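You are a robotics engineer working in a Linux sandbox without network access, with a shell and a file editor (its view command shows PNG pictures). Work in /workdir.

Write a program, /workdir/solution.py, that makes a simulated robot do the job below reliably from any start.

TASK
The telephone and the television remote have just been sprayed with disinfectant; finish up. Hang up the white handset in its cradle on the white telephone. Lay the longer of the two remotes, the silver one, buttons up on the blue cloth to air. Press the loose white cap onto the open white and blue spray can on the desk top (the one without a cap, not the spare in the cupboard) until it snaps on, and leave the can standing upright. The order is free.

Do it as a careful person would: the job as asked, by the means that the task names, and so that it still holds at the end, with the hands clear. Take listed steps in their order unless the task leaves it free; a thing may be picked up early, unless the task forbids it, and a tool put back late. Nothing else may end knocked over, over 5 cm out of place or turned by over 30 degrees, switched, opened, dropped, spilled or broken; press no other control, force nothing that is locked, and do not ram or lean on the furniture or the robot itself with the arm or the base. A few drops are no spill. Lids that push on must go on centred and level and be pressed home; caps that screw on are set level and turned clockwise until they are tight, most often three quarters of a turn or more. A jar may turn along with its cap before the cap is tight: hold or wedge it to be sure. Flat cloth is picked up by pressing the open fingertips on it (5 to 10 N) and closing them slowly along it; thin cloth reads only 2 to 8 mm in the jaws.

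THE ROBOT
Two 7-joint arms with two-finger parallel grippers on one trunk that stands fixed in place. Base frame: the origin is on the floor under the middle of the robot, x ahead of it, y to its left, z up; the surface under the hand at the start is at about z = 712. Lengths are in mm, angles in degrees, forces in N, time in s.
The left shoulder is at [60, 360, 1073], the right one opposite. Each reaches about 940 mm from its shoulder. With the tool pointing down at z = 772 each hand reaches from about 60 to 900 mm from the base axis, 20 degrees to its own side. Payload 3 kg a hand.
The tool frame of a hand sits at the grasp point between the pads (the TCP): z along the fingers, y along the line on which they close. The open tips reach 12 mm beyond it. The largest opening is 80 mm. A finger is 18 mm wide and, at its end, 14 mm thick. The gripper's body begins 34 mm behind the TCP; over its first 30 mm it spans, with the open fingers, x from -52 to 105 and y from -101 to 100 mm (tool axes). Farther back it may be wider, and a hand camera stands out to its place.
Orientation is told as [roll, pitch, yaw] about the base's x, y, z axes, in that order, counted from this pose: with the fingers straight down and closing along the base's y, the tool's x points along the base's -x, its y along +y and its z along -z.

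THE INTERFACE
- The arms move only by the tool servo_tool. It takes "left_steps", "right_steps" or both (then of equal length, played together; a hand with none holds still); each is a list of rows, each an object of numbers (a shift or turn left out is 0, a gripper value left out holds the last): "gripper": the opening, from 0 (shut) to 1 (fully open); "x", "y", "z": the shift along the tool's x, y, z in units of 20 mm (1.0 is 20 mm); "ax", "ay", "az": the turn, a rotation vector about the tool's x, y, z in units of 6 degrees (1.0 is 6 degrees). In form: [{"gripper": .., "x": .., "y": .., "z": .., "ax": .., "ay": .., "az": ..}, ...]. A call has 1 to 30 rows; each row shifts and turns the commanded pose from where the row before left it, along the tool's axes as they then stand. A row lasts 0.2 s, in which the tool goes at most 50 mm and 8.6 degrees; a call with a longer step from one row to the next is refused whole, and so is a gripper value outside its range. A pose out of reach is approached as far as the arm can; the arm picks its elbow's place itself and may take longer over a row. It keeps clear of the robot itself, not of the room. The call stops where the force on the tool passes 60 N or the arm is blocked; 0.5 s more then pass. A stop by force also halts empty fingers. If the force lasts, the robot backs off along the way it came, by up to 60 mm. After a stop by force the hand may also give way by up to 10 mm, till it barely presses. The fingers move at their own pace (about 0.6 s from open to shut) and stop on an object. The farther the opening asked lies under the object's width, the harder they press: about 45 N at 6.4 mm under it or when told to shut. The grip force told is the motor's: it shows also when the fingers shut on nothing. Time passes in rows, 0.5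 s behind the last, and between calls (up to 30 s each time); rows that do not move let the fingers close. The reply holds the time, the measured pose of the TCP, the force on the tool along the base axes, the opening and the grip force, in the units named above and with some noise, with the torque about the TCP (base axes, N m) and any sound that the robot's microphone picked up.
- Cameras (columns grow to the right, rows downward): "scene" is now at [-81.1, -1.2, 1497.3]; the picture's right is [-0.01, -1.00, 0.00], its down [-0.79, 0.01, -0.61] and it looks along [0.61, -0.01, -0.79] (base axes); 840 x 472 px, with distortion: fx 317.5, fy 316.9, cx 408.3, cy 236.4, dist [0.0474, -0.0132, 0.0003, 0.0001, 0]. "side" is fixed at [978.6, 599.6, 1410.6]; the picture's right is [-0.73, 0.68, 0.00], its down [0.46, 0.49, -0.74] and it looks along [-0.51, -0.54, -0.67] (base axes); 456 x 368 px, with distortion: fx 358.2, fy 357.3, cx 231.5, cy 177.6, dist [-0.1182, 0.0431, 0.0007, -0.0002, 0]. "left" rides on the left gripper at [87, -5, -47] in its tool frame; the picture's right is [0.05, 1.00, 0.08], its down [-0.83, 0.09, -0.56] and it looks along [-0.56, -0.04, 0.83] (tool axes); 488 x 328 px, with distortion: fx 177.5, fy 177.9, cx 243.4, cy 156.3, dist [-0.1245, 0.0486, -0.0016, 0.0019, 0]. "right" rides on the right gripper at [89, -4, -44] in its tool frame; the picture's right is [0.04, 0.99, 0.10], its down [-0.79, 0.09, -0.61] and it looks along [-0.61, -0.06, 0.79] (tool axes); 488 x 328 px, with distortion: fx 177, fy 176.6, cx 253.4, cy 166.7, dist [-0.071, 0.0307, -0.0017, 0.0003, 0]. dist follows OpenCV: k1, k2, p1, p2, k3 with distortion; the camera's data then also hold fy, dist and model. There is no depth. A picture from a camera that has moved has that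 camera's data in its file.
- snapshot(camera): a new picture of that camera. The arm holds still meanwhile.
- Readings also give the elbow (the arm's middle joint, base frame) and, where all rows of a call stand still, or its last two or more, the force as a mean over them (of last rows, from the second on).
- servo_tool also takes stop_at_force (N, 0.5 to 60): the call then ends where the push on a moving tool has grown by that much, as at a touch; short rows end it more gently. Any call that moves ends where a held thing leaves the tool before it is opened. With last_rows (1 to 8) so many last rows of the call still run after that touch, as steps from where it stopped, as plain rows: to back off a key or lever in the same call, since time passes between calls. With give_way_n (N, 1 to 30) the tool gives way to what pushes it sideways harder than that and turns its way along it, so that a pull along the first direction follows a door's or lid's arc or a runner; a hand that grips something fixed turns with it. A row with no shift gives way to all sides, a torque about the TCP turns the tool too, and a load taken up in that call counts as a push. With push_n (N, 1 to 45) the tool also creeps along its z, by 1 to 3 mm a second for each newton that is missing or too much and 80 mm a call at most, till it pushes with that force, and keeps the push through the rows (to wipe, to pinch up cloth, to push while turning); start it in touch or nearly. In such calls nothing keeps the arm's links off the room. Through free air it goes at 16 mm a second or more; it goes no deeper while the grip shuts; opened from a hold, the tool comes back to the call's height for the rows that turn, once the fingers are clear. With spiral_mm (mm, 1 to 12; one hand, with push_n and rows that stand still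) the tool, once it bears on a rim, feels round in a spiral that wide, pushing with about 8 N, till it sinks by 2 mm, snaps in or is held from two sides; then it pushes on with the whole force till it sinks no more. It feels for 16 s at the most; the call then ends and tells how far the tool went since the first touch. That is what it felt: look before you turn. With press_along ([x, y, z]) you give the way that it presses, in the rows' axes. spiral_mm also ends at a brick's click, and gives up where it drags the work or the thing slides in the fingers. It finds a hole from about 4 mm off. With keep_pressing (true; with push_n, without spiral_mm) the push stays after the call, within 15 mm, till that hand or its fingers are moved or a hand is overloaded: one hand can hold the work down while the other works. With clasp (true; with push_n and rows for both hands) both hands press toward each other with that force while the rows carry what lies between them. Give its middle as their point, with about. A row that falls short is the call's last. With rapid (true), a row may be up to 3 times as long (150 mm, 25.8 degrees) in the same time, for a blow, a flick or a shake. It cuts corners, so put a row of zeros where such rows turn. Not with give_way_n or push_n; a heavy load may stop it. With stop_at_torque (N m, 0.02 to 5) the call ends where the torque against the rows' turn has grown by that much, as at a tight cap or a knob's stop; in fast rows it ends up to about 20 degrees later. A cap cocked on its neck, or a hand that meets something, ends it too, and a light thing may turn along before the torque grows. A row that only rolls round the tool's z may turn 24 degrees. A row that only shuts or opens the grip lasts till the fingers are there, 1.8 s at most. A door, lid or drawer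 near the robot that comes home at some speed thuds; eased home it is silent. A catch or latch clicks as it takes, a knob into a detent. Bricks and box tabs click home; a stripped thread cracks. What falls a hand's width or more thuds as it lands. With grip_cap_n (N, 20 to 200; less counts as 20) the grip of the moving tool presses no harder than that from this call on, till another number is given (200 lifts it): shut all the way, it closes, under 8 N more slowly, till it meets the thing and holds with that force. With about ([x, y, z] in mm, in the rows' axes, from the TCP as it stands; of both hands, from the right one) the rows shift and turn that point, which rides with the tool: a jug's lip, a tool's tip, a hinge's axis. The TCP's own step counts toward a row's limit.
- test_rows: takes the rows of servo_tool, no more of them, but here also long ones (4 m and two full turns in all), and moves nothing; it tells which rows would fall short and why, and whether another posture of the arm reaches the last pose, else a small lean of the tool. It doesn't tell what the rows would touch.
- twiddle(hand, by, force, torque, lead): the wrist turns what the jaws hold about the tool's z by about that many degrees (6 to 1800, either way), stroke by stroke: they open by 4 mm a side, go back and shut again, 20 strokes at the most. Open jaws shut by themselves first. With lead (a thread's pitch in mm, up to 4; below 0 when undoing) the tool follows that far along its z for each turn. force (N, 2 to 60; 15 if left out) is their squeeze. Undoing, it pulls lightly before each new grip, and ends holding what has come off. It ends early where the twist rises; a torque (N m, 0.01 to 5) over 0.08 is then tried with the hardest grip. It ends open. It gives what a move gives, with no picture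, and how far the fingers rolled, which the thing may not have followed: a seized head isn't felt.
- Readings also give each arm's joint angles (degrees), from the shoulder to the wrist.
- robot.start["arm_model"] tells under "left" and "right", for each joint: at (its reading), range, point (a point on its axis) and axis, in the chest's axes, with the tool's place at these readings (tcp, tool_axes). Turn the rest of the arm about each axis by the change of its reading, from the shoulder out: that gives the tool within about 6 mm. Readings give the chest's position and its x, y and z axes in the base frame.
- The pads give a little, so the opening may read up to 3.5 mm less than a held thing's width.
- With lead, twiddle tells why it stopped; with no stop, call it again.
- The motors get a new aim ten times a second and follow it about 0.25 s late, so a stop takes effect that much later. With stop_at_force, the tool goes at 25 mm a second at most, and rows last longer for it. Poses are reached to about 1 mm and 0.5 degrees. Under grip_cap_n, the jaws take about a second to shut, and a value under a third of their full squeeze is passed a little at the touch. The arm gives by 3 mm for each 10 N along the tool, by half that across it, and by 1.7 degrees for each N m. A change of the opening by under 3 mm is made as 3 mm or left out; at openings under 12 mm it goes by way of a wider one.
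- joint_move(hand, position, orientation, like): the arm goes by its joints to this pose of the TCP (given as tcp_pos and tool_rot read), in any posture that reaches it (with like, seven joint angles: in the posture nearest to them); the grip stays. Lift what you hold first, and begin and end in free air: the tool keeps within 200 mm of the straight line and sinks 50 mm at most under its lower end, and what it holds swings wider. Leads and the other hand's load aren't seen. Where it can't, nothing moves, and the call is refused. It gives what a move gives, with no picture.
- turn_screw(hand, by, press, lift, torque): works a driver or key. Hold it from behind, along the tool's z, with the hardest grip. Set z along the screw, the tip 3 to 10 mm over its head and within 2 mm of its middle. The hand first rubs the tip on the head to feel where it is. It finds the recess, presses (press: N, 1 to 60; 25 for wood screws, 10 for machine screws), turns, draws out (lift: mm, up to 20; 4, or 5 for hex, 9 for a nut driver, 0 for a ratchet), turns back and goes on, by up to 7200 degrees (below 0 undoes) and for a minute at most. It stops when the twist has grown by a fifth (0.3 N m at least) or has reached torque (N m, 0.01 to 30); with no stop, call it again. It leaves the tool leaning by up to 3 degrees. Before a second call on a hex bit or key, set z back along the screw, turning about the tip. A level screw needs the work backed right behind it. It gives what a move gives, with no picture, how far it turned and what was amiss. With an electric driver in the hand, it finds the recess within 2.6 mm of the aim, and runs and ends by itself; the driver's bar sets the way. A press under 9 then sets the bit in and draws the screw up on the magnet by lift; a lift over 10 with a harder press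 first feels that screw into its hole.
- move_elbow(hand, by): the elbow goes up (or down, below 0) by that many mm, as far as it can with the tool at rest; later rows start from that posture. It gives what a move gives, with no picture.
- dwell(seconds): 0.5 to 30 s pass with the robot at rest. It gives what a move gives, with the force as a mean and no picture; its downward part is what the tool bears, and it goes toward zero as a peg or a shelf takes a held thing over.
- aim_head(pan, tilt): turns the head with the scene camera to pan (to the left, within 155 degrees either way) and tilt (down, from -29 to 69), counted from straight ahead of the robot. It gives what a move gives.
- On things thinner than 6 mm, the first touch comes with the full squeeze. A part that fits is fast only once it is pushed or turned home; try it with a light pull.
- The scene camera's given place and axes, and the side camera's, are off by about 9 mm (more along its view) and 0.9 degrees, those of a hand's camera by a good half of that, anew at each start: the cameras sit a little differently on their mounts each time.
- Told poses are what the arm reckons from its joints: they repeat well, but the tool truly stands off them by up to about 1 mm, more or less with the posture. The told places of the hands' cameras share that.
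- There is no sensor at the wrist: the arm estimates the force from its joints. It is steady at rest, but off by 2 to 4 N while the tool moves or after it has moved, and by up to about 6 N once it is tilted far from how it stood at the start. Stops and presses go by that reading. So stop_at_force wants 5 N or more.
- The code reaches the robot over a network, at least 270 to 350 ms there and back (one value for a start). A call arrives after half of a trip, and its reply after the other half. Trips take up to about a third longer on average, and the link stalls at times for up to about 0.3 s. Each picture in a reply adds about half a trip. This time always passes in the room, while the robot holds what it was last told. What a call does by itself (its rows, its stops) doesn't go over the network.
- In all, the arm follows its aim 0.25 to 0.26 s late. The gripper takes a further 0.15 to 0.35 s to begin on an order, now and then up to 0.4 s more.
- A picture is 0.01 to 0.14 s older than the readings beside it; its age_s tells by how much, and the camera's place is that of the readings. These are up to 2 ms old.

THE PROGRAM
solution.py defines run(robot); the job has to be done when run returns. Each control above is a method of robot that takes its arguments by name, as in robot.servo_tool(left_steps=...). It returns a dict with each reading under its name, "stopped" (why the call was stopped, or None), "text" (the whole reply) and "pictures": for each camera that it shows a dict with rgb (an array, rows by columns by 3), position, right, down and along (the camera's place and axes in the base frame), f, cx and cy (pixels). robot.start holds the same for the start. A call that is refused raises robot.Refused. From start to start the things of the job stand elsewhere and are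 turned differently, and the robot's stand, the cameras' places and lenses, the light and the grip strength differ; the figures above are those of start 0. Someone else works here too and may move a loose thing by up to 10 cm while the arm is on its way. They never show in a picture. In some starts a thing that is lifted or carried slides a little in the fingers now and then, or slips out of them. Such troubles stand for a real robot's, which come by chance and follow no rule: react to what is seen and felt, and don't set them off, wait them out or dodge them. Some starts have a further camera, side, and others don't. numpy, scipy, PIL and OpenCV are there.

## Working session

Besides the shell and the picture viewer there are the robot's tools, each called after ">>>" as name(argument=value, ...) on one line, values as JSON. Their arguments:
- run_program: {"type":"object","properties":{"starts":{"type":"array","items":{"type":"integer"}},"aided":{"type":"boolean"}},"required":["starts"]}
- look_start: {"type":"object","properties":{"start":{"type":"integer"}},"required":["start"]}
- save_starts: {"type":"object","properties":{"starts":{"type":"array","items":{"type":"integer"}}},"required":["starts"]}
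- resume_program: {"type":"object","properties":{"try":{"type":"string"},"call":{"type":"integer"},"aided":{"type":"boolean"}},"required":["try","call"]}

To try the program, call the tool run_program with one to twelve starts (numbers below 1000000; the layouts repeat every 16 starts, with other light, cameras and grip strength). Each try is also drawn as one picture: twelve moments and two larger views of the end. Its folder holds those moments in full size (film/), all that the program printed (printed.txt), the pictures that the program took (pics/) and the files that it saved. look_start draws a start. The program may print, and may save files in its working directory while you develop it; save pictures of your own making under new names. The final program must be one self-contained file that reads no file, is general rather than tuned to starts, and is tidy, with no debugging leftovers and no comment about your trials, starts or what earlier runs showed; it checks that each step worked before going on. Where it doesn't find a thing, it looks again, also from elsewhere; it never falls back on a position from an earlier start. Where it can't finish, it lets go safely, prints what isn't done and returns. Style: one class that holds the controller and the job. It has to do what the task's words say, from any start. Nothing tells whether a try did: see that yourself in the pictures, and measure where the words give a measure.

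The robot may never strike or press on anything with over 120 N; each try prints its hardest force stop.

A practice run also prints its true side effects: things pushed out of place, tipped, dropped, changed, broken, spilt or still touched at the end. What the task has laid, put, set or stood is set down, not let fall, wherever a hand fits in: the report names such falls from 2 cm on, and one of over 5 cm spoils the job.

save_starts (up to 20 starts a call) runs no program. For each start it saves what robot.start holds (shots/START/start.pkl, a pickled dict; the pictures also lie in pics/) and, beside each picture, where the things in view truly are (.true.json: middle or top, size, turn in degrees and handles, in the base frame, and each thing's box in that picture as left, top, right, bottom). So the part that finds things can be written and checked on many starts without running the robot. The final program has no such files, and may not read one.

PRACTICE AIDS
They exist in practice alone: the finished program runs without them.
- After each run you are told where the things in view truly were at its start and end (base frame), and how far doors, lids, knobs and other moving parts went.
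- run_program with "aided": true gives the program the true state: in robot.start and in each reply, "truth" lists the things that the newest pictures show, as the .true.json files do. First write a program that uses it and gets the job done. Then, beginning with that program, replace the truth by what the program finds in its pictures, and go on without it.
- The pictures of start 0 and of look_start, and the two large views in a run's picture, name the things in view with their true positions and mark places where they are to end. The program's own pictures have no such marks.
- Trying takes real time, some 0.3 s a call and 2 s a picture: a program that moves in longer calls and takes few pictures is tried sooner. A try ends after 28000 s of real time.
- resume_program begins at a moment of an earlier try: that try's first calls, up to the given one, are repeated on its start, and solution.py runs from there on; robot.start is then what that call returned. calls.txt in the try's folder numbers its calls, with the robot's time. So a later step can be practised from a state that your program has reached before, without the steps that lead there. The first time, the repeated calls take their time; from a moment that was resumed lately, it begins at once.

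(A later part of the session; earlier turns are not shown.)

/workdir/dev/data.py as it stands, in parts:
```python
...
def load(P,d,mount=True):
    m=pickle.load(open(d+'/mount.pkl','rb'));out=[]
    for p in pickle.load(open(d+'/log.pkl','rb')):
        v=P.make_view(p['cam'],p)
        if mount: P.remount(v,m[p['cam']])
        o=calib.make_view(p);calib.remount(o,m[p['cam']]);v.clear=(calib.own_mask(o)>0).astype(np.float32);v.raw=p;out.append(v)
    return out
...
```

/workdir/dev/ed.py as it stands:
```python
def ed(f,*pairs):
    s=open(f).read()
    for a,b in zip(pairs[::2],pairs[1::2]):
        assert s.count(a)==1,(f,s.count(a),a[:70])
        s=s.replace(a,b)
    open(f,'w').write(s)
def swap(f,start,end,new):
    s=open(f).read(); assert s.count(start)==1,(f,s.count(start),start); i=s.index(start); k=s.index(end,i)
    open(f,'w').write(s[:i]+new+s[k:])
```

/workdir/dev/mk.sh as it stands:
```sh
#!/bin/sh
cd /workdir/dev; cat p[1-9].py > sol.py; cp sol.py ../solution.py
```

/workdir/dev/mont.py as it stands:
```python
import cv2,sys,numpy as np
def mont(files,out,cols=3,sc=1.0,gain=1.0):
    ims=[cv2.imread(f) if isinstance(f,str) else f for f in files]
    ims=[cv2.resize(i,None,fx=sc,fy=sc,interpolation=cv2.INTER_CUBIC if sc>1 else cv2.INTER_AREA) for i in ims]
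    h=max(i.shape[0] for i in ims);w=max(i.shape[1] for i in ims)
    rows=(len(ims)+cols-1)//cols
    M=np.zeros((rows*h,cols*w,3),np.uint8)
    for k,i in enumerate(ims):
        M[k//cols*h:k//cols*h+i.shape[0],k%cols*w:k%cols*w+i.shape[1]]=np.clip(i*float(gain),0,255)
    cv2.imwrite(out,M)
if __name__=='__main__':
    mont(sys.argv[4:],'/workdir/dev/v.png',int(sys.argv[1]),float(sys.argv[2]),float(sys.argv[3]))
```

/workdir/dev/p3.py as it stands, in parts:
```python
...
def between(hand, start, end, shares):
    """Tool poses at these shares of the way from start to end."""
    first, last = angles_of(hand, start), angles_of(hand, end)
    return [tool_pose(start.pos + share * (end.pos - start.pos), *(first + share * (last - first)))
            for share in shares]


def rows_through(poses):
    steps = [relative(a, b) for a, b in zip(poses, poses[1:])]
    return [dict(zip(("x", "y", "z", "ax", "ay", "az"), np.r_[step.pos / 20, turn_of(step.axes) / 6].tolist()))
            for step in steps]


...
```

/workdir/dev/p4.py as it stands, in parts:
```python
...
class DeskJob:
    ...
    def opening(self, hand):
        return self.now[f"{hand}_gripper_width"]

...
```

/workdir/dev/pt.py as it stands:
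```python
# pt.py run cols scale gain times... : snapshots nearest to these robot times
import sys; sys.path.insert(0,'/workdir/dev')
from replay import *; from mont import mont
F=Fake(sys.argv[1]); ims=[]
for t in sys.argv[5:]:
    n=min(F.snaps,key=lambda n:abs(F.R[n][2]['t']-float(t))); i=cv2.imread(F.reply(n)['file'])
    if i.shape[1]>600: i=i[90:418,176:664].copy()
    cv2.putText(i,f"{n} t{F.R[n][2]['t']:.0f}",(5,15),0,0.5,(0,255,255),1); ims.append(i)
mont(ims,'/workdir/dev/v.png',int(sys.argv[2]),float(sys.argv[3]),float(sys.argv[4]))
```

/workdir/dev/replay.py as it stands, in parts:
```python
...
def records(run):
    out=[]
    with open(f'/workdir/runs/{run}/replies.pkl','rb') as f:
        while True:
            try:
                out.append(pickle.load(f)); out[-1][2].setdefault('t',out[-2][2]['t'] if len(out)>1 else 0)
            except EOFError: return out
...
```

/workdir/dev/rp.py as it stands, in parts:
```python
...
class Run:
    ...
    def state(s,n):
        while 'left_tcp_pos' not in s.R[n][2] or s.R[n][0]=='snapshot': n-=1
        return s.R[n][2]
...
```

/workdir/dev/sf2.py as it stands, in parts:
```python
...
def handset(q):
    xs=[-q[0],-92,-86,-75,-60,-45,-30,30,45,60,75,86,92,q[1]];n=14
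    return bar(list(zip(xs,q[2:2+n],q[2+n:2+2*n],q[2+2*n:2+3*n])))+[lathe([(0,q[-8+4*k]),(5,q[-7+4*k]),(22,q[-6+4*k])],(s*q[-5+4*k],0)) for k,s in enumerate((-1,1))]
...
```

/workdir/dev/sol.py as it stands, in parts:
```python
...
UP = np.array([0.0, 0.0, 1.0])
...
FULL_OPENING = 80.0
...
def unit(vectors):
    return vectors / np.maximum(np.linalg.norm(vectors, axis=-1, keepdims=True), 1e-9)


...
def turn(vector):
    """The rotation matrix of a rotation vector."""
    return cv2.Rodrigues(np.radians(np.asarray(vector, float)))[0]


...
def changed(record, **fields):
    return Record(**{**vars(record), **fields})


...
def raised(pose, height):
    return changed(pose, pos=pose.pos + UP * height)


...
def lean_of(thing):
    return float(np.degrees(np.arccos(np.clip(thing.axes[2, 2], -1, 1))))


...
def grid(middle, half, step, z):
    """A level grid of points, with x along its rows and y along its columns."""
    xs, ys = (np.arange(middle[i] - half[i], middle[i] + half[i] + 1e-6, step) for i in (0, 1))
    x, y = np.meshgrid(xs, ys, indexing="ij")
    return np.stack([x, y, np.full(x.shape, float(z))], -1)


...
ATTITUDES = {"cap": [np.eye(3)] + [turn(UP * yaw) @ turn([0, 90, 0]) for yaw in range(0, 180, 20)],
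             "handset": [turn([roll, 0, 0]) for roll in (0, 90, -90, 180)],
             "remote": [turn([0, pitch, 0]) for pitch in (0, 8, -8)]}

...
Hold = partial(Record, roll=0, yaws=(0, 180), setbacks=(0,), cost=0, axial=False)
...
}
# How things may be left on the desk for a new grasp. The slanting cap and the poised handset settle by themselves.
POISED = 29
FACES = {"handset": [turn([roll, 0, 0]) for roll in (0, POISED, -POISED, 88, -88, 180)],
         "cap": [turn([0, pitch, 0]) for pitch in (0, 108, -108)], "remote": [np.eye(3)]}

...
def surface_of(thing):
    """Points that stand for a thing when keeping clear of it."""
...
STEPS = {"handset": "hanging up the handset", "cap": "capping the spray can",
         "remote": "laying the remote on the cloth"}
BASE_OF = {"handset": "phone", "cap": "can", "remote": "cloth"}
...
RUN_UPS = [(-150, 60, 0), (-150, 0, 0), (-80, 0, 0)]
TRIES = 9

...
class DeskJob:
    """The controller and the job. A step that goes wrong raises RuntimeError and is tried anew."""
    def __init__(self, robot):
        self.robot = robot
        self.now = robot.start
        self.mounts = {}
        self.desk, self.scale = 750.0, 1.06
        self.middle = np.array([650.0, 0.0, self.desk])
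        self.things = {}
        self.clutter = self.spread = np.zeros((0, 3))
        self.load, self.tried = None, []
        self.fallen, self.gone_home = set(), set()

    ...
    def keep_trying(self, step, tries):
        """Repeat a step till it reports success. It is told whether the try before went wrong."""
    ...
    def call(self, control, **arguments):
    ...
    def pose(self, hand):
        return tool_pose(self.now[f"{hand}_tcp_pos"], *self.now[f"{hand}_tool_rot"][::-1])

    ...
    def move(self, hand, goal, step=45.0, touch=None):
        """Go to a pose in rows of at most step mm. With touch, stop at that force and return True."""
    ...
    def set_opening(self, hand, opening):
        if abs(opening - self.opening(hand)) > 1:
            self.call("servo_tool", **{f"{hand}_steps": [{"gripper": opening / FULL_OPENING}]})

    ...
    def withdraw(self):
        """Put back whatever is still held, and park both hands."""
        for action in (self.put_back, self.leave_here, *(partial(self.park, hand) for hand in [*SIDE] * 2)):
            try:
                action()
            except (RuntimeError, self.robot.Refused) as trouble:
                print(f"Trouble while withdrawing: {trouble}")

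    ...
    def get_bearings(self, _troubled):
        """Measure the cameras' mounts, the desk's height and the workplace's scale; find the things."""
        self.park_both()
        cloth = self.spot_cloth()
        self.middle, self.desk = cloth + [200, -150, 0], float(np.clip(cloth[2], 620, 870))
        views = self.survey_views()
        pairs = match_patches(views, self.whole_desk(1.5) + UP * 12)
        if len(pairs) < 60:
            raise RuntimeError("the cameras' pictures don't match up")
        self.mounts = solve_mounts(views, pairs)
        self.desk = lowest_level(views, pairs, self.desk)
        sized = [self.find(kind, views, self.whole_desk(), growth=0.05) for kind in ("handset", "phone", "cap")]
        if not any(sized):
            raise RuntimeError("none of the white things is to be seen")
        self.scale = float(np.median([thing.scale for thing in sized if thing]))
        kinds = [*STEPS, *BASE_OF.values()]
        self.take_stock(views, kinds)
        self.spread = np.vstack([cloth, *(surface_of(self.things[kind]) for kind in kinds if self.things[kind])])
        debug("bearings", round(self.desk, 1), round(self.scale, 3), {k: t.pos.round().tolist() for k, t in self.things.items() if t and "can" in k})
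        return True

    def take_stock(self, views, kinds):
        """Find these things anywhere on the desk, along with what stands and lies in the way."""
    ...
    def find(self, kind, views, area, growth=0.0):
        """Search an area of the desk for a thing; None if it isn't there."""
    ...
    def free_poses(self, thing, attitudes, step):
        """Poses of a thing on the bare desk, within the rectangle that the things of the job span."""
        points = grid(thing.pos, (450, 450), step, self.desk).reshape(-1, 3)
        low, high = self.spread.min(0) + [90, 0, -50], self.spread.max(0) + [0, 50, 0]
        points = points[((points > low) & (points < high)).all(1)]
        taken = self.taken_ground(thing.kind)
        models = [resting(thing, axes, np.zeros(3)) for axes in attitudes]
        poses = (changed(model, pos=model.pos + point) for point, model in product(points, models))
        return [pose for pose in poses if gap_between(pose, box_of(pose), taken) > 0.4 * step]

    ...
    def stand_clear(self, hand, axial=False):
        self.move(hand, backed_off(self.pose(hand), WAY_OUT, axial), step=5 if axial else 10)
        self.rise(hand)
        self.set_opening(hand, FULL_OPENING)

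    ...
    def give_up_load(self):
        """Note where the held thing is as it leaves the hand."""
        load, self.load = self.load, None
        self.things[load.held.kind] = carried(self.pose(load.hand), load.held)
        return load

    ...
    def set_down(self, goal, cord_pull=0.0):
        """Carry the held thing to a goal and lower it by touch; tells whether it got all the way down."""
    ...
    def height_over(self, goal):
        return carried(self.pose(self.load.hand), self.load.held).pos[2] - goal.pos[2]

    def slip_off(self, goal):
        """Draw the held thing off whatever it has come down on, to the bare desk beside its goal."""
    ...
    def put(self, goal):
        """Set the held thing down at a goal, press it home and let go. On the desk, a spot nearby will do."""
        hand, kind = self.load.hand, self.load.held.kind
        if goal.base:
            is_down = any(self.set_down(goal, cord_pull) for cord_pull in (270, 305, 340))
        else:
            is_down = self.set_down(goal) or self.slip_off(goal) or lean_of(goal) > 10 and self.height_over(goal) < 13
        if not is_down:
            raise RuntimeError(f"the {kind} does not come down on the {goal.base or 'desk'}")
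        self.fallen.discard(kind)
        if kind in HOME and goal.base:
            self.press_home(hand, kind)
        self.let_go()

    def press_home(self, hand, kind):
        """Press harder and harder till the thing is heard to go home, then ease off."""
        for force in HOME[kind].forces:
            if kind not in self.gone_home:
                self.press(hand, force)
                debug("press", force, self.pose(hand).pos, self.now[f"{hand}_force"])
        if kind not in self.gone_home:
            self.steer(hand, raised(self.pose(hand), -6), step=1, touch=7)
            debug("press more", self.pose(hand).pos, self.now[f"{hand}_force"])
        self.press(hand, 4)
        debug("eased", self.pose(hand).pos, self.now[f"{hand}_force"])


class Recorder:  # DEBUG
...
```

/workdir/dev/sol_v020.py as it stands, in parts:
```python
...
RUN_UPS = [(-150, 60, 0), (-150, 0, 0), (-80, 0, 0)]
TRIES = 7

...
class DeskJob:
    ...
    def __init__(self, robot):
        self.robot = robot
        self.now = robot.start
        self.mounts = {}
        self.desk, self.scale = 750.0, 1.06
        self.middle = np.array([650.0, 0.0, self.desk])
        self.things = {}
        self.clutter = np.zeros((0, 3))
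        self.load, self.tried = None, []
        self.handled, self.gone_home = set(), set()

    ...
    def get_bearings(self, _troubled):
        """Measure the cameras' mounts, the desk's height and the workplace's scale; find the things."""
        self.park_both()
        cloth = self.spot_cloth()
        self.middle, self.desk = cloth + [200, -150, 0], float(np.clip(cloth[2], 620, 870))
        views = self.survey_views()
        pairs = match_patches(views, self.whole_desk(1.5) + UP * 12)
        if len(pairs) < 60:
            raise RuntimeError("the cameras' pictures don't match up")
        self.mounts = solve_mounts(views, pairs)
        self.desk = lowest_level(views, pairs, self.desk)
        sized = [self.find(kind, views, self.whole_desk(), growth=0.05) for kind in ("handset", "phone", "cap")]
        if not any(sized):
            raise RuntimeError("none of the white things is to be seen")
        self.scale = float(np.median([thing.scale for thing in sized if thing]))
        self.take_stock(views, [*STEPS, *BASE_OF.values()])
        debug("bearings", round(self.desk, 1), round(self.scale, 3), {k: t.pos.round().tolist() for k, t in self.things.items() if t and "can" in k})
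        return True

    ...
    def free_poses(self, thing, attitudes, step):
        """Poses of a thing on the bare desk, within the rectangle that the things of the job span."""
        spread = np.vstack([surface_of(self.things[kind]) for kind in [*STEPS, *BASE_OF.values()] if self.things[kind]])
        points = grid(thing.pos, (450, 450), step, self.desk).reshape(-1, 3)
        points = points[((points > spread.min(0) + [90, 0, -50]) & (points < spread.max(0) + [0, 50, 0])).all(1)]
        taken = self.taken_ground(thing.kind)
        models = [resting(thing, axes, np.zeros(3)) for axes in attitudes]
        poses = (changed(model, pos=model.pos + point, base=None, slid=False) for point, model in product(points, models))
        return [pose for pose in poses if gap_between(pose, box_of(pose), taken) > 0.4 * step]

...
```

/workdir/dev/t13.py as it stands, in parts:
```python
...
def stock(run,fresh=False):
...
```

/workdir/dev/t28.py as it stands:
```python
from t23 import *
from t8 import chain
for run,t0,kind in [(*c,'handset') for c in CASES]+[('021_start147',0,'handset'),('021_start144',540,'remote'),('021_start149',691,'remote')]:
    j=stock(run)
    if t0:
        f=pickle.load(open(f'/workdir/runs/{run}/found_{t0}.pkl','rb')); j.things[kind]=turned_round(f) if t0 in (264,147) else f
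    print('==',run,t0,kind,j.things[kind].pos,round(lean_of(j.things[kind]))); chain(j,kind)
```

```bash
cd /workdir/dev && cp p3.v24 p3.py && cp p4.v24 p4.py && python - <<'E'
from ed import *
ed('p3.py','''    + [Hold(x=x, z=32, width=21.5, roll=roll, pitches=(0, 15, 30), setbacks=(10,))
       for x, roll in product((0, -22, 22), (90, -90))]
    + [Hold(x=x, z=27, width=38.5, roll=180, pitches=(0, 15, 30), setbacks=(0, 6), cost=35) for x in (0, -22, 22)]
    + [Hold(x=66.6, z=4, width=49, roll=180, yaws=(90, 270), pitches=(-34, 0, 58))],''',
'''    + [Hold(x=x, z=32, width=width, roll=side * roll, pitches=(0, 15, 30), setbacks=(setback,), cost=cost)
       for x, side in product((0, -20, 20), (1, -1)) for roll, width, setback, cost in ((66, 27, 3, 0), (90, 21.5, 8, 40))]
    + [Hold(x=x, z=29, width=38.5, roll=180, pitches=(0, 15, 30), setbacks=(0, 6), cost=35) for x in (0, -22, 22)]
    + [Hold(x=66.6, z=4, width=49, roll=180, yaws=(90, 270), pitches=(-34, 61), setbacks=(1,))],''',
'''The cap topples by itself; the poised handset is tipped.
POISED = 52''','''The slanting cap and the poised handset settle by themselves.
POISED = 31''','90, -90, 180)],\n         "cap"','88, -88, 180)],\n         "cap"',
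'''    """Where the tool ends as it tips a poised handset onto its cups."""
    return changed(pose, pos=pose.pos - 65 * unit(handset.axes[:, 2] * [1, 1, 0]) + 26 * UP)''',
'''    """Where the tool has its lower finger out from under a poised handset."""
    return changed(pose, pos=pose.pos - 40 * unit(handset.axes[:, 2] * [1, 1, 0]) + 4 * UP)''')
swap('p4.py','    def tip_over(','    def press_home','''    def tip_over(self, goal):
        """Open wide, so that the poised handset settles on its cups, and draw the lower finger away from it."""
        hand = self.give_up_load().hand
        self.things[goal.kind] = goal.outcome
        self.set_opening(hand, 62)
        self.move(hand, swept(self.pose(hand), goal), step=5)
        self.stand_clear(hand)

''')
ed('p4.py',
'''            is_down = self.set_down(goal) or self.slip_off(goal)
''','''            is_down = self.set_down(goal) or self.slip_off(goal) or lean_of(goal) > 10 and self.height_over(goal) < 13
''',
'''        spread = np.vstack([surface_of(self.things[kind]) for kind in [*STEPS, *BASE_OF.values()] if self.things[kind]])
        points = grid(thing.pos, (450, 450), step, self.desk).reshape(-1, 3)
        points = points[((points > spread.min(0) + [90, 0, -50]) & (points < spread.max(0) + [0, 50, 0])).all(1)]
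''','''        points = grid(thing.pos, (450, 450), step, self.desk).reshape(-1, 3)
        low, high = self.spread.min(0) + [90, 0, -50], self.spread.max(0) + [0, 50, 0]
        points = points[((points > low) & (points < high)).all(1)]
''',
'''        self.take_stock(views, [*STEPS, *BASE_OF.values()])
''','''        kinds = [*STEPS, *BASE_OF.values()]
        self.take_stock(views, kinds)
        self.spread = np.vstack([cloth, *(surface_of(self.things[kind]) for kind in kinds if self.things[kind])])
''',
'''        self.clutter = np.zeros((0, 3))
''','''        self.clutter = self.spread = np.zeros((0, 3))
''','TRIES = 7','TRIES = 9')
E
cat rp.py; cat > h3.py <<'E'
# harness: resumes a run with the job's state rebuilt from its record, and works on one thing
import sys; sys.path.insert(0,'/workdir/dev')
import importlib, sol; importlib.reload(sol)
from sol import *
import pickle
def run(robot):
    j=DeskJob(Recorder(robot)); vars(j).update(pickle.load(open('/workdir/dev/state.pkl','rb')))
    j.call('dwell',seconds=0.5); j.things['handset'].sure=False
    print(j.keep_trying(partial(j.work_on,'handset'),__N__))
    j.withdraw()
E
cat > mkstate.py <<'E'
# mkstate.py run x y : job state for h3, with the handset near x,y
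from t13 import *
j=stock(sys.argv[1]); j.things['handset'].pos[:2]=list(map(float,sys.argv[2:4]))
pickle.dump({k:getattr(j,k) for k in ('mounts','desk','scale','middle','things','clutter','spread')},open('state.pkl','wb'))
E
cd .. && sh dev/mk.sh && cd dev && python mkstate.py 025_start144 425 415 && python t28.py 2>&1 | cut -c1-200; sed 's/__N__/1/' h3.py > ../solution.py
```

```text
# helpers: views of a recorded run, with mounts from a replay of its survey
import sys,os,pickle; sys.path.insert(0,'/workdir/dev')
import sol, numpy as np, cv2
from replay import *; from mont import mont; from data import NAMES
np.set_printoptions(suppress=True,precision=1,linewidth=200)
sol.debug=lambda *a:None
class Run:
    def __init__(s,run):
        s.run=run; s.F=Fake(run); s.R=s.F.R; f=f'/workdir/runs/{run}/bear.pkl'
        if not os.path.exists(f):
            snaps=s.F.snaps; first=[n for n in snaps if s.R[n][1]['camera']=='scene']
            k=next(i for i in range(len(snaps)) if [s.R[n][1]['camera'] for n in snaps[i:i+9]]==['scene']+['left']*4+['right']*4)
            s.mounts={}; V=[s.view(n) for n in snaps[k:k+9]]
            T=s.truth(snaps[k+8]); c=np.array(T['blue screen cloth']['centre'],float)
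            pairs=sol.match_patches(V,sol.grid(c+[200,-150,0],(400,640),1.5,c[2]+9)); m=sol.solve_mounts(V,pairs)
            pickle.dump((m,sol.lowest_level(V,pairs,c[2]),snaps[k:k+9]),open(f,'wb'))
        s.mounts,s.desk,s.survey=pickle.load(open(f,'rb'))
        s.scale=float([l for l in open(f'/workdir/runs/{run}/debug.txt') if l.startswith('bearings')][0].split()[2])
    def state(s,n):
        while 'left_tcp_pos' not in s.R[n][2] or s.R[n][0]=='snapshot': n-=1
        return s.R[n][2]
    def job(s,n):
        j=sol.DeskJob(sol.Record(start=s.state(n),snapshot=lambda camera:s.F.reply(n))); j.mounts=s.mounts
        if s.mounts: j.desk,j.scale=s.desk,s.scale
        return j
    def cam(s,n): return s.R[n][1]['camera']
    def view(s,n,**k): return s.job(n).look(s.cam(n),**k)
    def at(s,t): return min(s.F.snaps,key=lambda n:abs(s.R[n][2]['t']-t))
    def truth(s,n):
        T={}
        for r in s.R[:n+1]:
            for t in r[2].get('truth') or []: T[t['name']]=t
        return T
    def true(s,n,kind):
        t=s.truth(n)[NAMES[kind]]; c=np.array(t.get('centre',t.get('top')),float)
        R=sol.turn([0,0,t.get('yaw',0)+(90 if kind in('handset','phone') else 0)]); c[2]=s.desk
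        if kind=='phone': c-=R@[0.6*s.scale,44*s.scale,0]
        return sol.Record(kind=kind,pos=c,axes=R,scale=s.scale)
def draw(view,thing,zoom=4,size=300,search=3):
    e=sol.find_edges(view,thing,search); P=sol.outline(view,thing)[1]; P=P[P[:,0]>-50]; mid=(P.min(0)+P.max(0))/2 if len(P) else view.centre
    if zoom is None: zoom=size/(np.ptp(P,axis=0).max()+20)
    g=np.stack(np.meshgrid(*[(np.arange(size)-size/2)/zoom]*2),-1)+mid
    i=sol.read(view.rgb,g)[...,::-1]; i=i*230/np.percentile(i,99.5); i[...,0]+=60*(1-sol.read(view.clear,g)); i=np.clip(i,0,255).astype(np.uint8).copy()
    if e:
        for p,w,gap,no in zip(e.pixels,e.weight,e.gap,e.noise): cv2.circle(i,tuple(((p-mid)*zoom+size/2).round().astype(int)),1,(0,255,0) if w>0.5 and abs(gap/no)<2 else (0,0,255),-1)
    return i
== 021_start144 137 handset [560.   96.3 740.1] 87
left tipped cost 68 at [ 0. -3. 33.] 27 [-114.   -3.   21.] [-140.    0.  -35.] to [417. 388. 724.] 40 31 None 411 365
left set cost 4 at [ 0.  0. 31.] 38 [40.  0.  0.] [-1.  0.  0.] to [664. 324. 746.] -1 0 phone 296 525
== 021_start145 142 handset [764.5 107.2 730.4] 179
left set cost 254 at [ 0.  0. 28.] 38 [-84.   0.   0.] [-80.   0.  -0.] to [415. 407. 731.] -80 180 None 680 315
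left set cost 188 at [65.  1.  3.] 48 [ 10. -34.   0.] [90. 58. -0.] to [415. 478. 714.] 0 88 None 282 482
left tipped cost 66 at [ 0.  3. 33.] 26 [-0.  0. 22.] [-20.   0. -35.] to [418. 438. 700.] -20 31 None 312 378
left set cost 9 at [15.  0. 30.] 37 [-20.   0.   0.] [4. 0. 0.] to [646. 381. 720.] 4 0 phone 326 526
== 021_start149 141 handset [567.5 203.1 732.2] 3
left set cost 7 at [ 0.  0. 31.] 37 [12.  0.  0.] [5. 0. 0.] to [619. 306. 731.] 5 0 phone 455 485
== 021_start150 145 handset [834.1  89.4 780. ] 0
left set cost 15 at [-31.   0.  34.] 43 [-171.   18.    0.] [-182.   18.    0.] to [907. 280. 815.] -2 0 phone 659 675
== 021_start150 264 handset [868.  187.8 818.3] 1
left set cost 11 at [-16.   0.  34.] 42 [-181.   25.    0.] [-182.   25.    0.] to [907. 280. 815.] -2 0 phone 648 671
== 021_start155 147 handset [849.5 -68.2 761.5] 179
neither hand has a free way to move the handset
== 021_start147 0 handset [ 764.7 -153.4  739.6] 89
right tipped cost 74 at [-20.   3.  34.] 27 [165.   0. -23.] [200.   0.  35.] to [611.  57. 725.] 20 31 None 596 638
left set cost 3 at [ 0.  0. 31.] 38 [20.  0.  0.] [1. 0. 0.] to [668. 324. 746.] 1 0 phone 554 529
== 021_start144 540 remote [369.7  34.9 713.8] 0
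left set cost 77 at [-75.   0.  15.] 46 [36.  0.  0.] [-75.   0.   0.] to [381. 176. 718.] -75 0 cloth 383 269
== 021_start149 691 remote [338.3  -3.3 712.8] 7
right set cost 43 at [-54.   0.  15.] 46 [239.  15.   5.] [111.  20.   0.] to [352. 134. 705.] -69 0 cloth 308 589
```

>>> resume_program(try="025_start144", call=315, aided=true)

```text
start 144: the program ran to its end; ended at 733 s after 52 calls; force stops 0; side effects: handset tipped; tv remote lies mostly off the cloth; picture: runs/026_start144/film.png
truly, at the start (base frame, mm): telephone handset middle [572.0, 95.0, 733.0], turned -55.0 degrees; telephone cradle top [665.0, 323.0, 744.0], turned -91.0 degrees; television remote middle [349.0, -193.0, 723.0], turned 175.0 degrees; blue screen cloth middle [379.0, 176.0, 715.0], its own corners [[455.0, 250.0, 716.0], [309.0, 252.0, 715.0], [307.0, 107.0, 715.0], [451.0, 105.0, 715.0]], 100% lying open; disinfectant spray can middle [635.0, -61.0, 792.0], turned -64.0 degrees; disinfectant spray button middle [635.0, -61.0, 881.0], slid to -0.0 (shut 0.0, open 2.0); green fogger cap middle [439.0, 17.0, 838.0], turned -122.0 degrees; order sheet middle [575.0, -309.0, 712.0], its own corners [[675.0, -175.0, 712.0], [471.0, -179.0, 712.0], [475.0, -443.0, 712.0], [680.0, -439.0, 712.0]], 100% lying open; black cleaner cap middle [424.0, -404.0, 869.0], turned 174.0 degrees; telephone redial key middle [615.0, 261.0, 746.0], slid to -0.0 (shut 0.0, open 2.0); television remote last channel button middle [406.0, -198.0, 735.0], slid to -0.0 (shut 0.0, open 1.0); telephone flash key middle [615.0, 231.0, 746.0], slid to -0.0 (shut 0.0, open 2.0); green fogger can middle [439.0, 17.0, 774.0], turned -122.0 degrees; telephone star key middle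 [642.0, 265.0, 746.0], slid to -0.0 (shut 0.0, open 2.0); coiled handset cord middle [471.0, 164.0, 723.0]; telephone number zero key middle [641.0, 246.0, 746.0], slid to -0.0 (shut 0.0, open 2.0)
truly, at the end (base frame, mm): telephone handset middle [421.0, 346.0, 733.0], turned 77.0 degrees; telephone cradle top [665.0, 323.0, 744.0], turned -91.0 degrees; television remote middle [349.0, -193.0, 723.0], turned 175.0 degrees; blue screen cloth middle [377.0, 177.0, 716.0], its own corners [[452.0, 255.0, 716.0], [306.0, 252.0, 715.0], [305.0, 105.0, 715.0], [451.0, 108.0, 715.0]], 100% lying open; disinfectant spray can middle [635.0, -61.0, 792.0], turned -64.0 degrees; black cleaner cap middle [424.0, -404.0, 869.0], turned 174.0 degrees; stereo power button middle [489.0, 694.0, 797.0], slid to -0.0 (shut 0.0, open 2.0); stereo source button middle [519.0, 694.0, 797.0], slid to -0.0 (shut 0.0, open 2.0); stereo tuning knob middle [505.0, 748.0, 807.0], turned to 0.0 degrees (shut 0.0, open 270.0); black screen cleaner can middle [424.0, -404.0, 785.0], turned 174.0 degrees; second binder clip lever middle [459.0, -614.0, 733.0], turned to -0.0 degrees (shut 0.0, open 38.0); black dish middle [478.0, -614.0, 733.0], turned 179.0 degrees; binder clip middle [458.0, -609.0, 725.0], turned 5.0 degrees
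truly, parts that move: disinfectant spray button slides from 0 (shut) to 2 (open) mm: -0 at the start, -0 to -0 on the way, -0 at the end; telephone redial key slides from 0 (shut) to 2 (open) mm: -0 at the start, -0 to -0 on the way, -0 at the end; television remote last channel button slides from 0 (shut) to 1 (open) mm: -0 at the start, -0 to -0 on the way, -0 at the end; telephone flash key slides from 0 (shut) to 2 (open) mm: -0 at the start, -0 to -0 on the way, -0 at the end; telephone star key slides from 0 (shut) to 2 (open) mm: -0 at the start, -0 to -0 on the way, -0 at the end; telephone number zero key slides from 0 (shut) to 2 (open) mm: -0 at the start, -0 to -0 on the way, -0 at the end; television remote number zero button slides from 0 (shut) to 1 (open) mm: -0 at the start, -0 to -0 on the way, -0 at the end; card case lid turns from 0 (shut) to 115 (open) degrees: -0 at the start, -0 to -0 on the way, -0 at the end
Trouble: the fingers did not close properly on the handset
False
```

```bash
cd /workdir && sed 's/  */ /g; s/), (\[.*//' runs/026_start144/debug.txt | cut -c1-170; cd dev; python pt.py 026_start144 2 1 1.2 660 666
```

```text
follow 655.8 handset [425. 416.8 713.4] [ 0. 1.8 -0.2] 34.5 lean 0.1 0.05 356
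find handset [([424.0, 412.8, 741.1], 95, 0.99, 0.74
follow 683.3 phone [663.4 279.9 714.1] [ 0.4 -0. 0.1] -1.1 lean 0.3 0.98 415
in place? 683.3 handset [-240.8 89. -4.8] 95.2 set() None
plan handset True left tipped cost 80 at [ 0. 3. 33.] 27 [-0. 0. 29.] [ 20. 0. -35.] to [420. 373. 724.] 20 31 None 318 293
in place? 689.3 handset [-240.8 89. -4.8] 95.2 set() None
follow 696.8 handset [423.9 412.3 741.1] [-0.2 -0.4 0. ] -0.0 lean 95.2 1.0 130
follow 704.7 handset [424.4 412.2 741.1] [ 0.6 -0.1 0. ] -0.3 lean 95.2 0.93 171
follow 709.6 handset [424.4 412.4 741.1] [-0.1 0.2 0. ] 0.2 lean 95.2 0.8 222
take handset 19.6 26.9 30.3 [-0.5 -0.1 0.6]
TROUBLE 728.1 the fingers did not close properly on the handset
```

```bash
cd /workdir/dev && python - <<'E'
from ed import *
ed('p3.py','''    + [Hold(x=x, z=32, width=width, roll=side * roll, pitches=(0, 15, 30), setbacks=(setback,), cost=cost)
       for x, side in product((0, -20, 20), (1, -1)) for roll, width, setback, cost in ((66, 27, 3, 0), (90, 21.5, 8, 40))]
''','''    + [Hold(x=x, z=32, width=21.5, roll=roll, pitches=(0, 15, 30), setbacks=(7,))
       for x, roll in product((0, -22, 22), (90, -90))]
''',
'''The slanting cap and the poised handset settle by themselves.
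POISED = 31''','''The cap topples by itself; the poised handset is tipped.
POISED = 52''',
'''    """Where the tool has its lower finger out from under a poised handset."""
    return changed(pose, pos=pose.pos - 40 * unit(handset.axes[:, 2] * [1, 1, 0]) + 4 * UP)''',
'''    """Where the tool ends as it tips a poised handset onto its cups."""
    return changed(pose, pos=pose.pos - 62 * unit(handset.axes[:, 2] * [1, 1, 0]) + 4 * UP)''')
swap('p4.py','    def tip_over(','    def press_home','''    def tip_over(self, goal):
        """Open the grip bit by bit while sweeping on, so that the upper finger tips the handset onto its cups."""
        hand = self.give_up_load().hand
        rows = rows_through(between(hand, self.pose(hand), swept(self.pose(hand), goal), np.linspace(0, 1, 31)))
        for number, row in enumerate(rows[:18:2], 1):
            row["gripper"] = (self.opening(hand) + 3.2 * number) / FULL_OPENING
        self.call("servo_tool", **{f"{hand}_steps": rows})
        self.things[goal.kind] = goal.outcome
        self.stand_clear(hand)

''')
E
cd .. && sh dev/mk.sh && sed 's/__N__/1/' dev/h3.py > solution.py
```

```text
(no output)
```

>>> resume_program(try="025_start144", call=315, aided=true)

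```text
start 144: the program ran to its end; ended at 792 s after 81 calls; force stops 0; side effects: handset tipped; tv remote lies mostly off the cloth; picture: runs/027_start144/film.png
truly, at the start (base frame, mm): telephone handset middle [572.0, 95.0, 733.0], turned -55.0 degrees; telephone cradle top [665.0, 323.0, 744.0], turned -91.0 degrees; television remote middle [349.0, -193.0, 723.0], turned 175.0 degrees; blue screen cloth middle [379.0, 176.0, 715.0], its own corners [[455.0, 250.0, 716.0], [309.0, 252.0, 715.0], [307.0, 107.0, 715.0], [451.0, 105.0, 715.0]], 100% lying open; disinfectant spray can middle [635.0, -61.0, 792.0], turned -64.0 degrees; disinfectant spray button middle [635.0, -61.0, 881.0], slid to -0.0 (shut 0.0, open 2.0); green fogger cap middle [439.0, 17.0, 838.0], turned -122.0 degrees; order sheet middle [575.0, -309.0, 712.0], its own corners [[675.0, -175.0, 712.0], [471.0, -179.0, 712.0], [475.0, -443.0, 712.0], [680.0, -439.0, 712.0]], 100% lying open; black cleaner cap middle [424.0, -404.0, 869.0], turned 174.0 degrees; telephone redial key middle [615.0, 261.0, 746.0], slid to -0.0 (shut 0.0, open 2.0); television remote last channel button middle [406.0, -198.0, 735.0], slid to -0.0 (shut 0.0, open 1.0); telephone flash key middle [615.0, 231.0, 746.0], slid to -0.0 (shut 0.0, open 2.0); green fogger can middle [439.0, 17.0, 774.0], turned -122.0 degrees; telephone star key middle [642.0, 265.0, 746.0], slid to -0.0 (shut 0.0, open 2.0); coiled handset cord middle [471.0, 164.0, 723.0]; telephone number zero key middle [641.0, 246.0, 746.0], slid to -0.0 (shut 0.0, open 2.0)
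truly, at the end (base frame, mm): telephone handset middle [416.0, 377.0, 737.0], turned 126.0 degrees; telephone cradle top [665.0, 323.0, 744.0], turned -91.0 degrees; television remote middle [349.0, -193.0, 723.0], turned 175.0 degrees; blue screen cloth middle [377.0, 176.0, 716.0], its own corners [[453.0, 254.0, 716.0], [310.0, 252.0, 715.0], [305.0, 105.0, 715.0], [451.0, 108.0, 715.0]], 100% lying open; disinfectant spray can middle [635.0, -61.0, 792.0], turned -64.0 degrees; black cleaner cap middle [424.0, -404.0, 869.0], turned 174.0 degrees; stereo power button middle [489.0, 694.0, 797.0], slid to -0.0 (shut 0.0, open 2.0); stereo source button middle [519.0, 694.0, 797.0], slid to -0.0 (shut 0.0, open 2.0); stereo tuning knob middle [505.0, 748.0, 807.0], turned to 0.0 degrees (shut 0.0, open 270.0); black screen cleaner can middle [424.0, -404.0, 785.0], turned 174.0 degrees; second binder clip lever middle [459.0, -614.0, 733.0], turned to -0.0 degrees (shut 0.0, open 38.0); black dish middle [478.0, -614.0, 733.0], turned 179.0 degrees
truly, parts that move: disinfectant spray button slides from 0 (shut) to 2 (open) mm: -0 at the start, -0 to -0 on the way, -0 at the end; telephone redial key slides from 0 (shut) to 2 (open) mm: -0 at the start, -0 to -0 on the way, -0 at the end; television remote last channel button slides from 0 (shut) to 1 (open) mm: -0 at the start, -0 to -0 on the way, -0 at the end; telephone flash key slides from 0 (shut) to 2 (open) mm: -0 at the start, -0 to -0 on the way, -0 at the end; telephone star key slides from 0 (shut) to 2 (open) mm: -0 at the start, -0 to -0 on the way, -0 at the end; telephone number zero key slides from 0 (shut) to 2 (open) mm: -0 at the start, -0 to -0 on the way, -0 at the end; stereo power button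 slides from 0 (shut) to 2 (open) mm: -0 at the start, -0 to -0 on the way, -0 at the end; stereo source button slides from 0 (shut) to 2 (open) mm: -0 at the start, -0 to -0 on the way, -0 at the end
False
```

```bash
cd /workdir && sed 's/  */ /g; s/), (\[.*//' runs/027_start144/debug.txt | cut -c1-170 | tail -n +5
```

```text
plan handset True left tipped cost 75 at [ 0. 7. 32.] 21 [-0. 0. 5.] [ 20. 0. -38.] to [418. 379. 730.] 20 52 None 302 294
in place? 689.2 handset [-240.7 89. -4.8] 95.2 set() None
follow 697.3 handset [424. 412.8 741.1] [-0.1 0.1 0. ] -0.1 lean 95.2 1.0 115
follow 705.0 handset [424. 413.2 741.1] [0.1 0.4 0. ] -0.2 lean 95.2 0.93 187
follow 709.8 handset [424. 413.3 741.1] [-0. 0.1 0. ] -0.3 lean 95.2 0.69 227
take handset 19.6 21.4 30.3 [-0.2 -0.1 0.7]
carry 728.3 150 [1.5, -2.2, -5.1]
load 728.3 [-0.6 1.2 1.2] [ 0. -0.1 0.2] 0.73 0.72
load 734.4 [-0.3 0.3 0.2] [ 0. 0.4 -0.1] 0.81 0.8
load 739.1 [ 0.1 -0. -0.8] [-0. -0.5 0. ] 0.83 0.82
touch 746.0 handset True [ 0.1 -0.1 -1.8] [1.9, -1.6, -3.8]
put 747.4 handset [ 0.1 -0.3 -1.9] [0.2, -4.2, 5.9]
follow 786.0 handset [419.1 378.7 713.2] [0.8 0.1 0.4] 35.4 lean 3.0 0.52 349
find handset [([405.7, 395.6, 740.4], 94, 0.98, 0.75
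in place? 786.0 handset [-259.1 71.9 -5.5] 94.4 set() None
```

```bash
cd /workdir && grep " 7[45][0-9]\." runs/027_start144/calls.txt; cd dev; python - <<'E'
from replay import *
R=records('027_start144')
for i,(n,a,r) in enumerate(R):
    if 745<r['t']<762 and n=='servo_tool': print(i,r['t'],r['left_tcp_pos'],r['left_tool_rot'],r['left_gripper_width'],r['left_force'],r['stopped'],r.get('heard'), r['text'][r['text'].find('right_elbow'):][30:330].replace('\n',' | '))
E
cat > h4.py <<'E'
import sys; sys.path.insert(0,'/workdir/dev')
import importlib, sol; importlib.reload(sol)
from sol import *
import pickle
def run(robot):
    j=DeskJob(Recorder(robot)); vars(j).update(pickle.load(open('/workdir/dev/state.pkl','rb')))
    hand='left'; start=j.pose(hand); goal=changed(j.things['handset'],axes=turn(UP*20)@turn([52,0,0]))
    def see():
        r=j.robot.snapshot(camera='left'); t=[t for t in r['truth'] if t['name']=='telephone handset']
        print((j.pose(hand).pos-start.pos).round(1),j.opening(hand),j.now['left_force'],t and (t[0]['centre'],t[0].get('yaw')))
    rows=rows_through(between(hand,start,swept(start,goal),np.linspace(0,1,31)))
    for number,row in enumerate(rows[:18:2],1): row['gripper']=(j.opening(hand)+3.2*number)/80
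    see()
    for a,b in zip((0,4,8,12,18,24),(4,8,12,18,24,30)):
        j.call('servo_tool',left_steps=rows[a:b]); see()
    j.move(hand,raised(j.pose(hand),20),step=10); see()
    j.move(hand,raised(j.pose(hand),20),step=10); see()
E
cp h4.py ../solution.py
```

```text
373 741.7 s servo_tool
374 743.0 s dwell
375 746.0 s servo_tool
376 747.4 s servo_tool
377 754.2 s servo_tool
378 756.5 s servo_tool
379 757.8 s dwell
60 746.0 [425.1, 357.9, 754.3] [-37.7, 0.3, 19.7] 19.5 [1.9, -1.6, -3.8] stopped in row 11 (left hand): the force on the tool changed by as much as was asked; the commanded pose now lies on the row's line, as far along as the tool got None 367.8] | left joints allow a turn about the tool's z of: [130.0, -190.0] | chest position: [-0.0, 0.1, 1072.8] | chest axes: [[1.0, 0.0, 0.0], [0.0, 1.0, 0.0], [0.0, 0.0, 1.0]] | head pan, tilt: [23.0, 47.0] | stopped in row 11 (left hand): the force on the tool changed by as much as was asked; the commanded 
61 747.4 [425.1, 357.7, 754.2] [-37.7, 0.3, 19.7] 19.5 [0.2, -4.2, 5.9] None None 367.8] | left joints allow a turn about the tool's z of: [130.0, -190.0] | chest position: [-0.2, -0.0, 1072.8] | chest axes: [[1.0, 0.0, 0.0002], [0.0, 1.0, 0.0001], [-0.0002, -0.0001, 1.0]] | head pan, tilt: [23.0, 47.0]
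62 754.2 [403.3, 417.5, 755.3] [-37.8, 0.6, 19.8] 48.6 [1.9, -3.8, -3.2] None None 367.8] | left joints allow a turn about the tool's z of: [130.0, -190.0] | chest position: [-0.0, 0.1, 1072.8] | chest axes: [[1.0, 0.0, 0.0], [0.0, 1.0, 0.0], [0.0, 0.0, 1.0]] | head pan, tilt: [23.0, 47.0]
63 756.5 [402.9, 418.4, 795.3] [-37.7, 0.5, 19.7] 48.6 [2.4, -1.9, -5.5] None None 367.8] | left joints allow a turn about the tool's z of: [140.0, -180.0] | chest position: [-0.1, 0.1, 1072.8] | chest axes: [[1.0, 0.0, 0.0001], [0.0, 1.0, 0.0], [-0.0001, 0.0, 1.0]] | head pan, tilt: [23.0, 47.0]
65 760.4 [403.2, 417.6, 964.0] [-37.7, 0.5, 19.8] 48.6 [3.5, -1.1, -2.4] None None 367.8] | left joints allow a turn about the tool's z of: [250.0, -160.0] | chest position: [-0.0, 0.1, 1072.8] | chest axes: [[1.0, 0.0, 0.0], [0.0, 1.0, 0.0001], [0.0, -0.0001, 1.0]] | head pan, tilt: [23.0, 47.0]
```

>>> resume_program(try="027_start144", call=376, aided=true)

```text
start 144: the program ran to its end; ended at 769 s after 19 calls; force stops 0; side effects: handset tipped; tv remote lies mostly off the cloth; picture: runs/028_start144/film.png
truly, at the start (base frame, mm): telephone handset middle [572.0, 95.0, 733.0], turned -55.0 degrees; telephone cradle top [665.0, 323.0, 744.0], turned -91.0 degrees; television remote middle [349.0, -193.0, 723.0], turned 175.0 degrees; blue screen cloth middle [379.0, 176.0, 715.0], its own corners [[455.0, 250.0, 716.0], [309.0, 252.0, 715.0], [307.0, 107.0, 715.0], [451.0, 105.0, 715.0]], 100% lying open; disinfectant spray can middle [635.0, -61.0, 792.0], turned -64.0 degrees; disinfectant spray button middle [635.0, -61.0, 881.0], slid to -0.0 (shut 0.0, open 2.0); green fogger cap middle [439.0, 17.0, 838.0], turned -122.0 degrees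; order sheet middle [575.0, -309.0, 712.0], its own corners [[675.0, -175.0, 712.0], [471.0, -179.0, 712.0], [475.0, -443.0, 712.0], [680.0, -439.0, 712.0]], 100% lying open; black cleaner cap middle [424.0, -404.0, 869.0], turned 174.0 degrees; telephone redial key middle [615.0, 261.0, 746.0], slid to -0.0 (shut 0.0, open 2.0); television remote last channel button middle [406.0, -198.0, 735.0], slid to -0.0 (shut 0.0, open 1.0); telephone flash key middle [615.0, 231.0, 746.0], slid to -0.0 (shut 0.0, open 2.0); green fogger can middle [439.0, 17.0, 774.0], turned -122.0 degrees; telephone star key middle [642.0, 265.0, 746.0], slid to -0.0 (shut 0.0, open 2.0); coiled handset cord middle [471.0, 164.0, 723.0]; telephone number zero key middle [641.0, 246.0, 746.0], slid to -0.0 (shut 0.0, open 2.0)
truly, at the end (base frame, mm): telephone handset middle [416.0, 375.0, 737.0], turned 120.0 degrees; telephone cradle top [665.0, 323.0, 744.0], turned -91.0 degrees; television remote middle [349.0, -193.0, 723.0], turned 175.0 degrees; blue screen cloth middle [377.0, 177.0, 716.0], its own corners [[452.0, 254.0, 716.0], [307.0, 252.0, 715.0], [305.0, 105.0, 715.0], [451.0, 108.0, 715.0]], 100% lying open; disinfectant spray can middle [635.0, -61.0, 792.0], turned -64.0 degrees; coiled handset cord middle [396.0, 272.0, 727.0]; telephone redial key middle [615.0, 262.0, 746.0], slid to -0.0 (shut 0.0, open 2.0); telephone flash key middle [615.0, 231.0, 746.0], slid to -0.0 (shut 0.0, open 2.0); telephone star key middle [642.0, 265.0, 746.0], slid to -0.0 (shut 0.0, open 2.0); telephone number zero key middle [641.0, 246.0, 746.0], slid to -0.0 (shut 0.0, open 2.0); telephone middle [661.0, 280.0, 732.0], turned -91.0 degrees; telephone number seven key middle [661.0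, 265.0, 746.0], slid to -0.0 (shut 0.0, open 2.0); telephone hash key middle [641.0, 226.0, 746.0], slid to -0.0 (shut 0.0, open 2.0); telephone number eight key middle [660.0, 246.0, 746.0], slid to -0.0 (shut 0.0, open 2.0); telephone number four key middle [680.0, 265.0, 746.0], slid to -0.0 (shut 0.0, open 2.0); telephone number nine key middle [660.0, 226.0, 746.0], slid to -0.0 (shut 0.0, open 2.0)
truly, parts that move: disinfectant spray button slides from 0 (shut) to 2 (open) mm: -0 at the start, -0 to -0 on the way, -0 at the end; telephone redial key slides from 0 (shut) to 2 (open) mm: -0 at the start, -0 to -0 on the way, -0 at the end; television remote last channel button slides from 0 (shut) to 1 (open) mm: -0 at the start, -0 to -0 on the way, -0 at the end; telephone flash key slides from 0 (shut) to 2 (open) mm: -0 at the start, -0 to -0 on the way, -0 at the end; telephone star key slides from 0 (shut) to 2 (open) mm: -0 at the start, -0 to -0 on the way, -0 at the end; telephone number zero key slides from 0 (shut) to 2 (open) mm: -0 at the start, -0 to -0 on the way, -0 at the end; stereo power button slides from 0 (shut) to 2 (open) mm: -0 at the start, -0 to -0 on the way, -0 at the end; stereo source button slides from 0 (shut) to 2 (open) mm: -0 at the start, -0 to -0 on the way, -0 at the end
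[0. 0. 0.] 19.5 [0.2, -4.2, 5.9] ([422.0, 360.0, 741.0], -70.0)
[-3.4  8.6 -2.3] 25.7 [1.6, -1.9, -3.4] ([418.0, 368.0, 738.0], -65.0)
[-6.  16.2 -1.4] 33.0 [2.5, -1.8, -3.2] ([417.0, 372.0, 738.0], -61.0)
[-9.  25.  -1.5] 39.3 [1.5, -3.2, -2.3] ([416.0, 375.0, 737.0], 120.0)
[-13.2  36.6  -0.8] 48.2 [2.9, -3.5, -3.7] ([416.0, 375.0, 737.0], 120.0)
[-17.6  48.8   0.3] 48.2 [2.6, -3.4, -3.3] ([416.0, 375.0, 737.0], 120.0)
[-21.9  60.9   0.9] 48.2 [1.6, -2.3, -3.0] ([416.0, 375.0, 737.0], 120.0)
[-21.8  60.4  20.8] 48.2 [2.3, -2.1, -3.7] ([416.0, 375.0, 737.0], 120.0)
[-21.9  60.7  40.8] 48.2 [0.9, -3.1, -4.2] ([416.0, 375.0, 737.0], 120.0)
```

```bash
cd /workdir/dev && python - <<'E'
import glob,cv2
from mont import mont
fs=sorted(glob.glob('../runs/028_start144/pics/*left.png'))[-9:]
mont([cv2.imread(f) for f in fs],'v.png',3,0.85,1.3)
E
```

```text
(no output)
```

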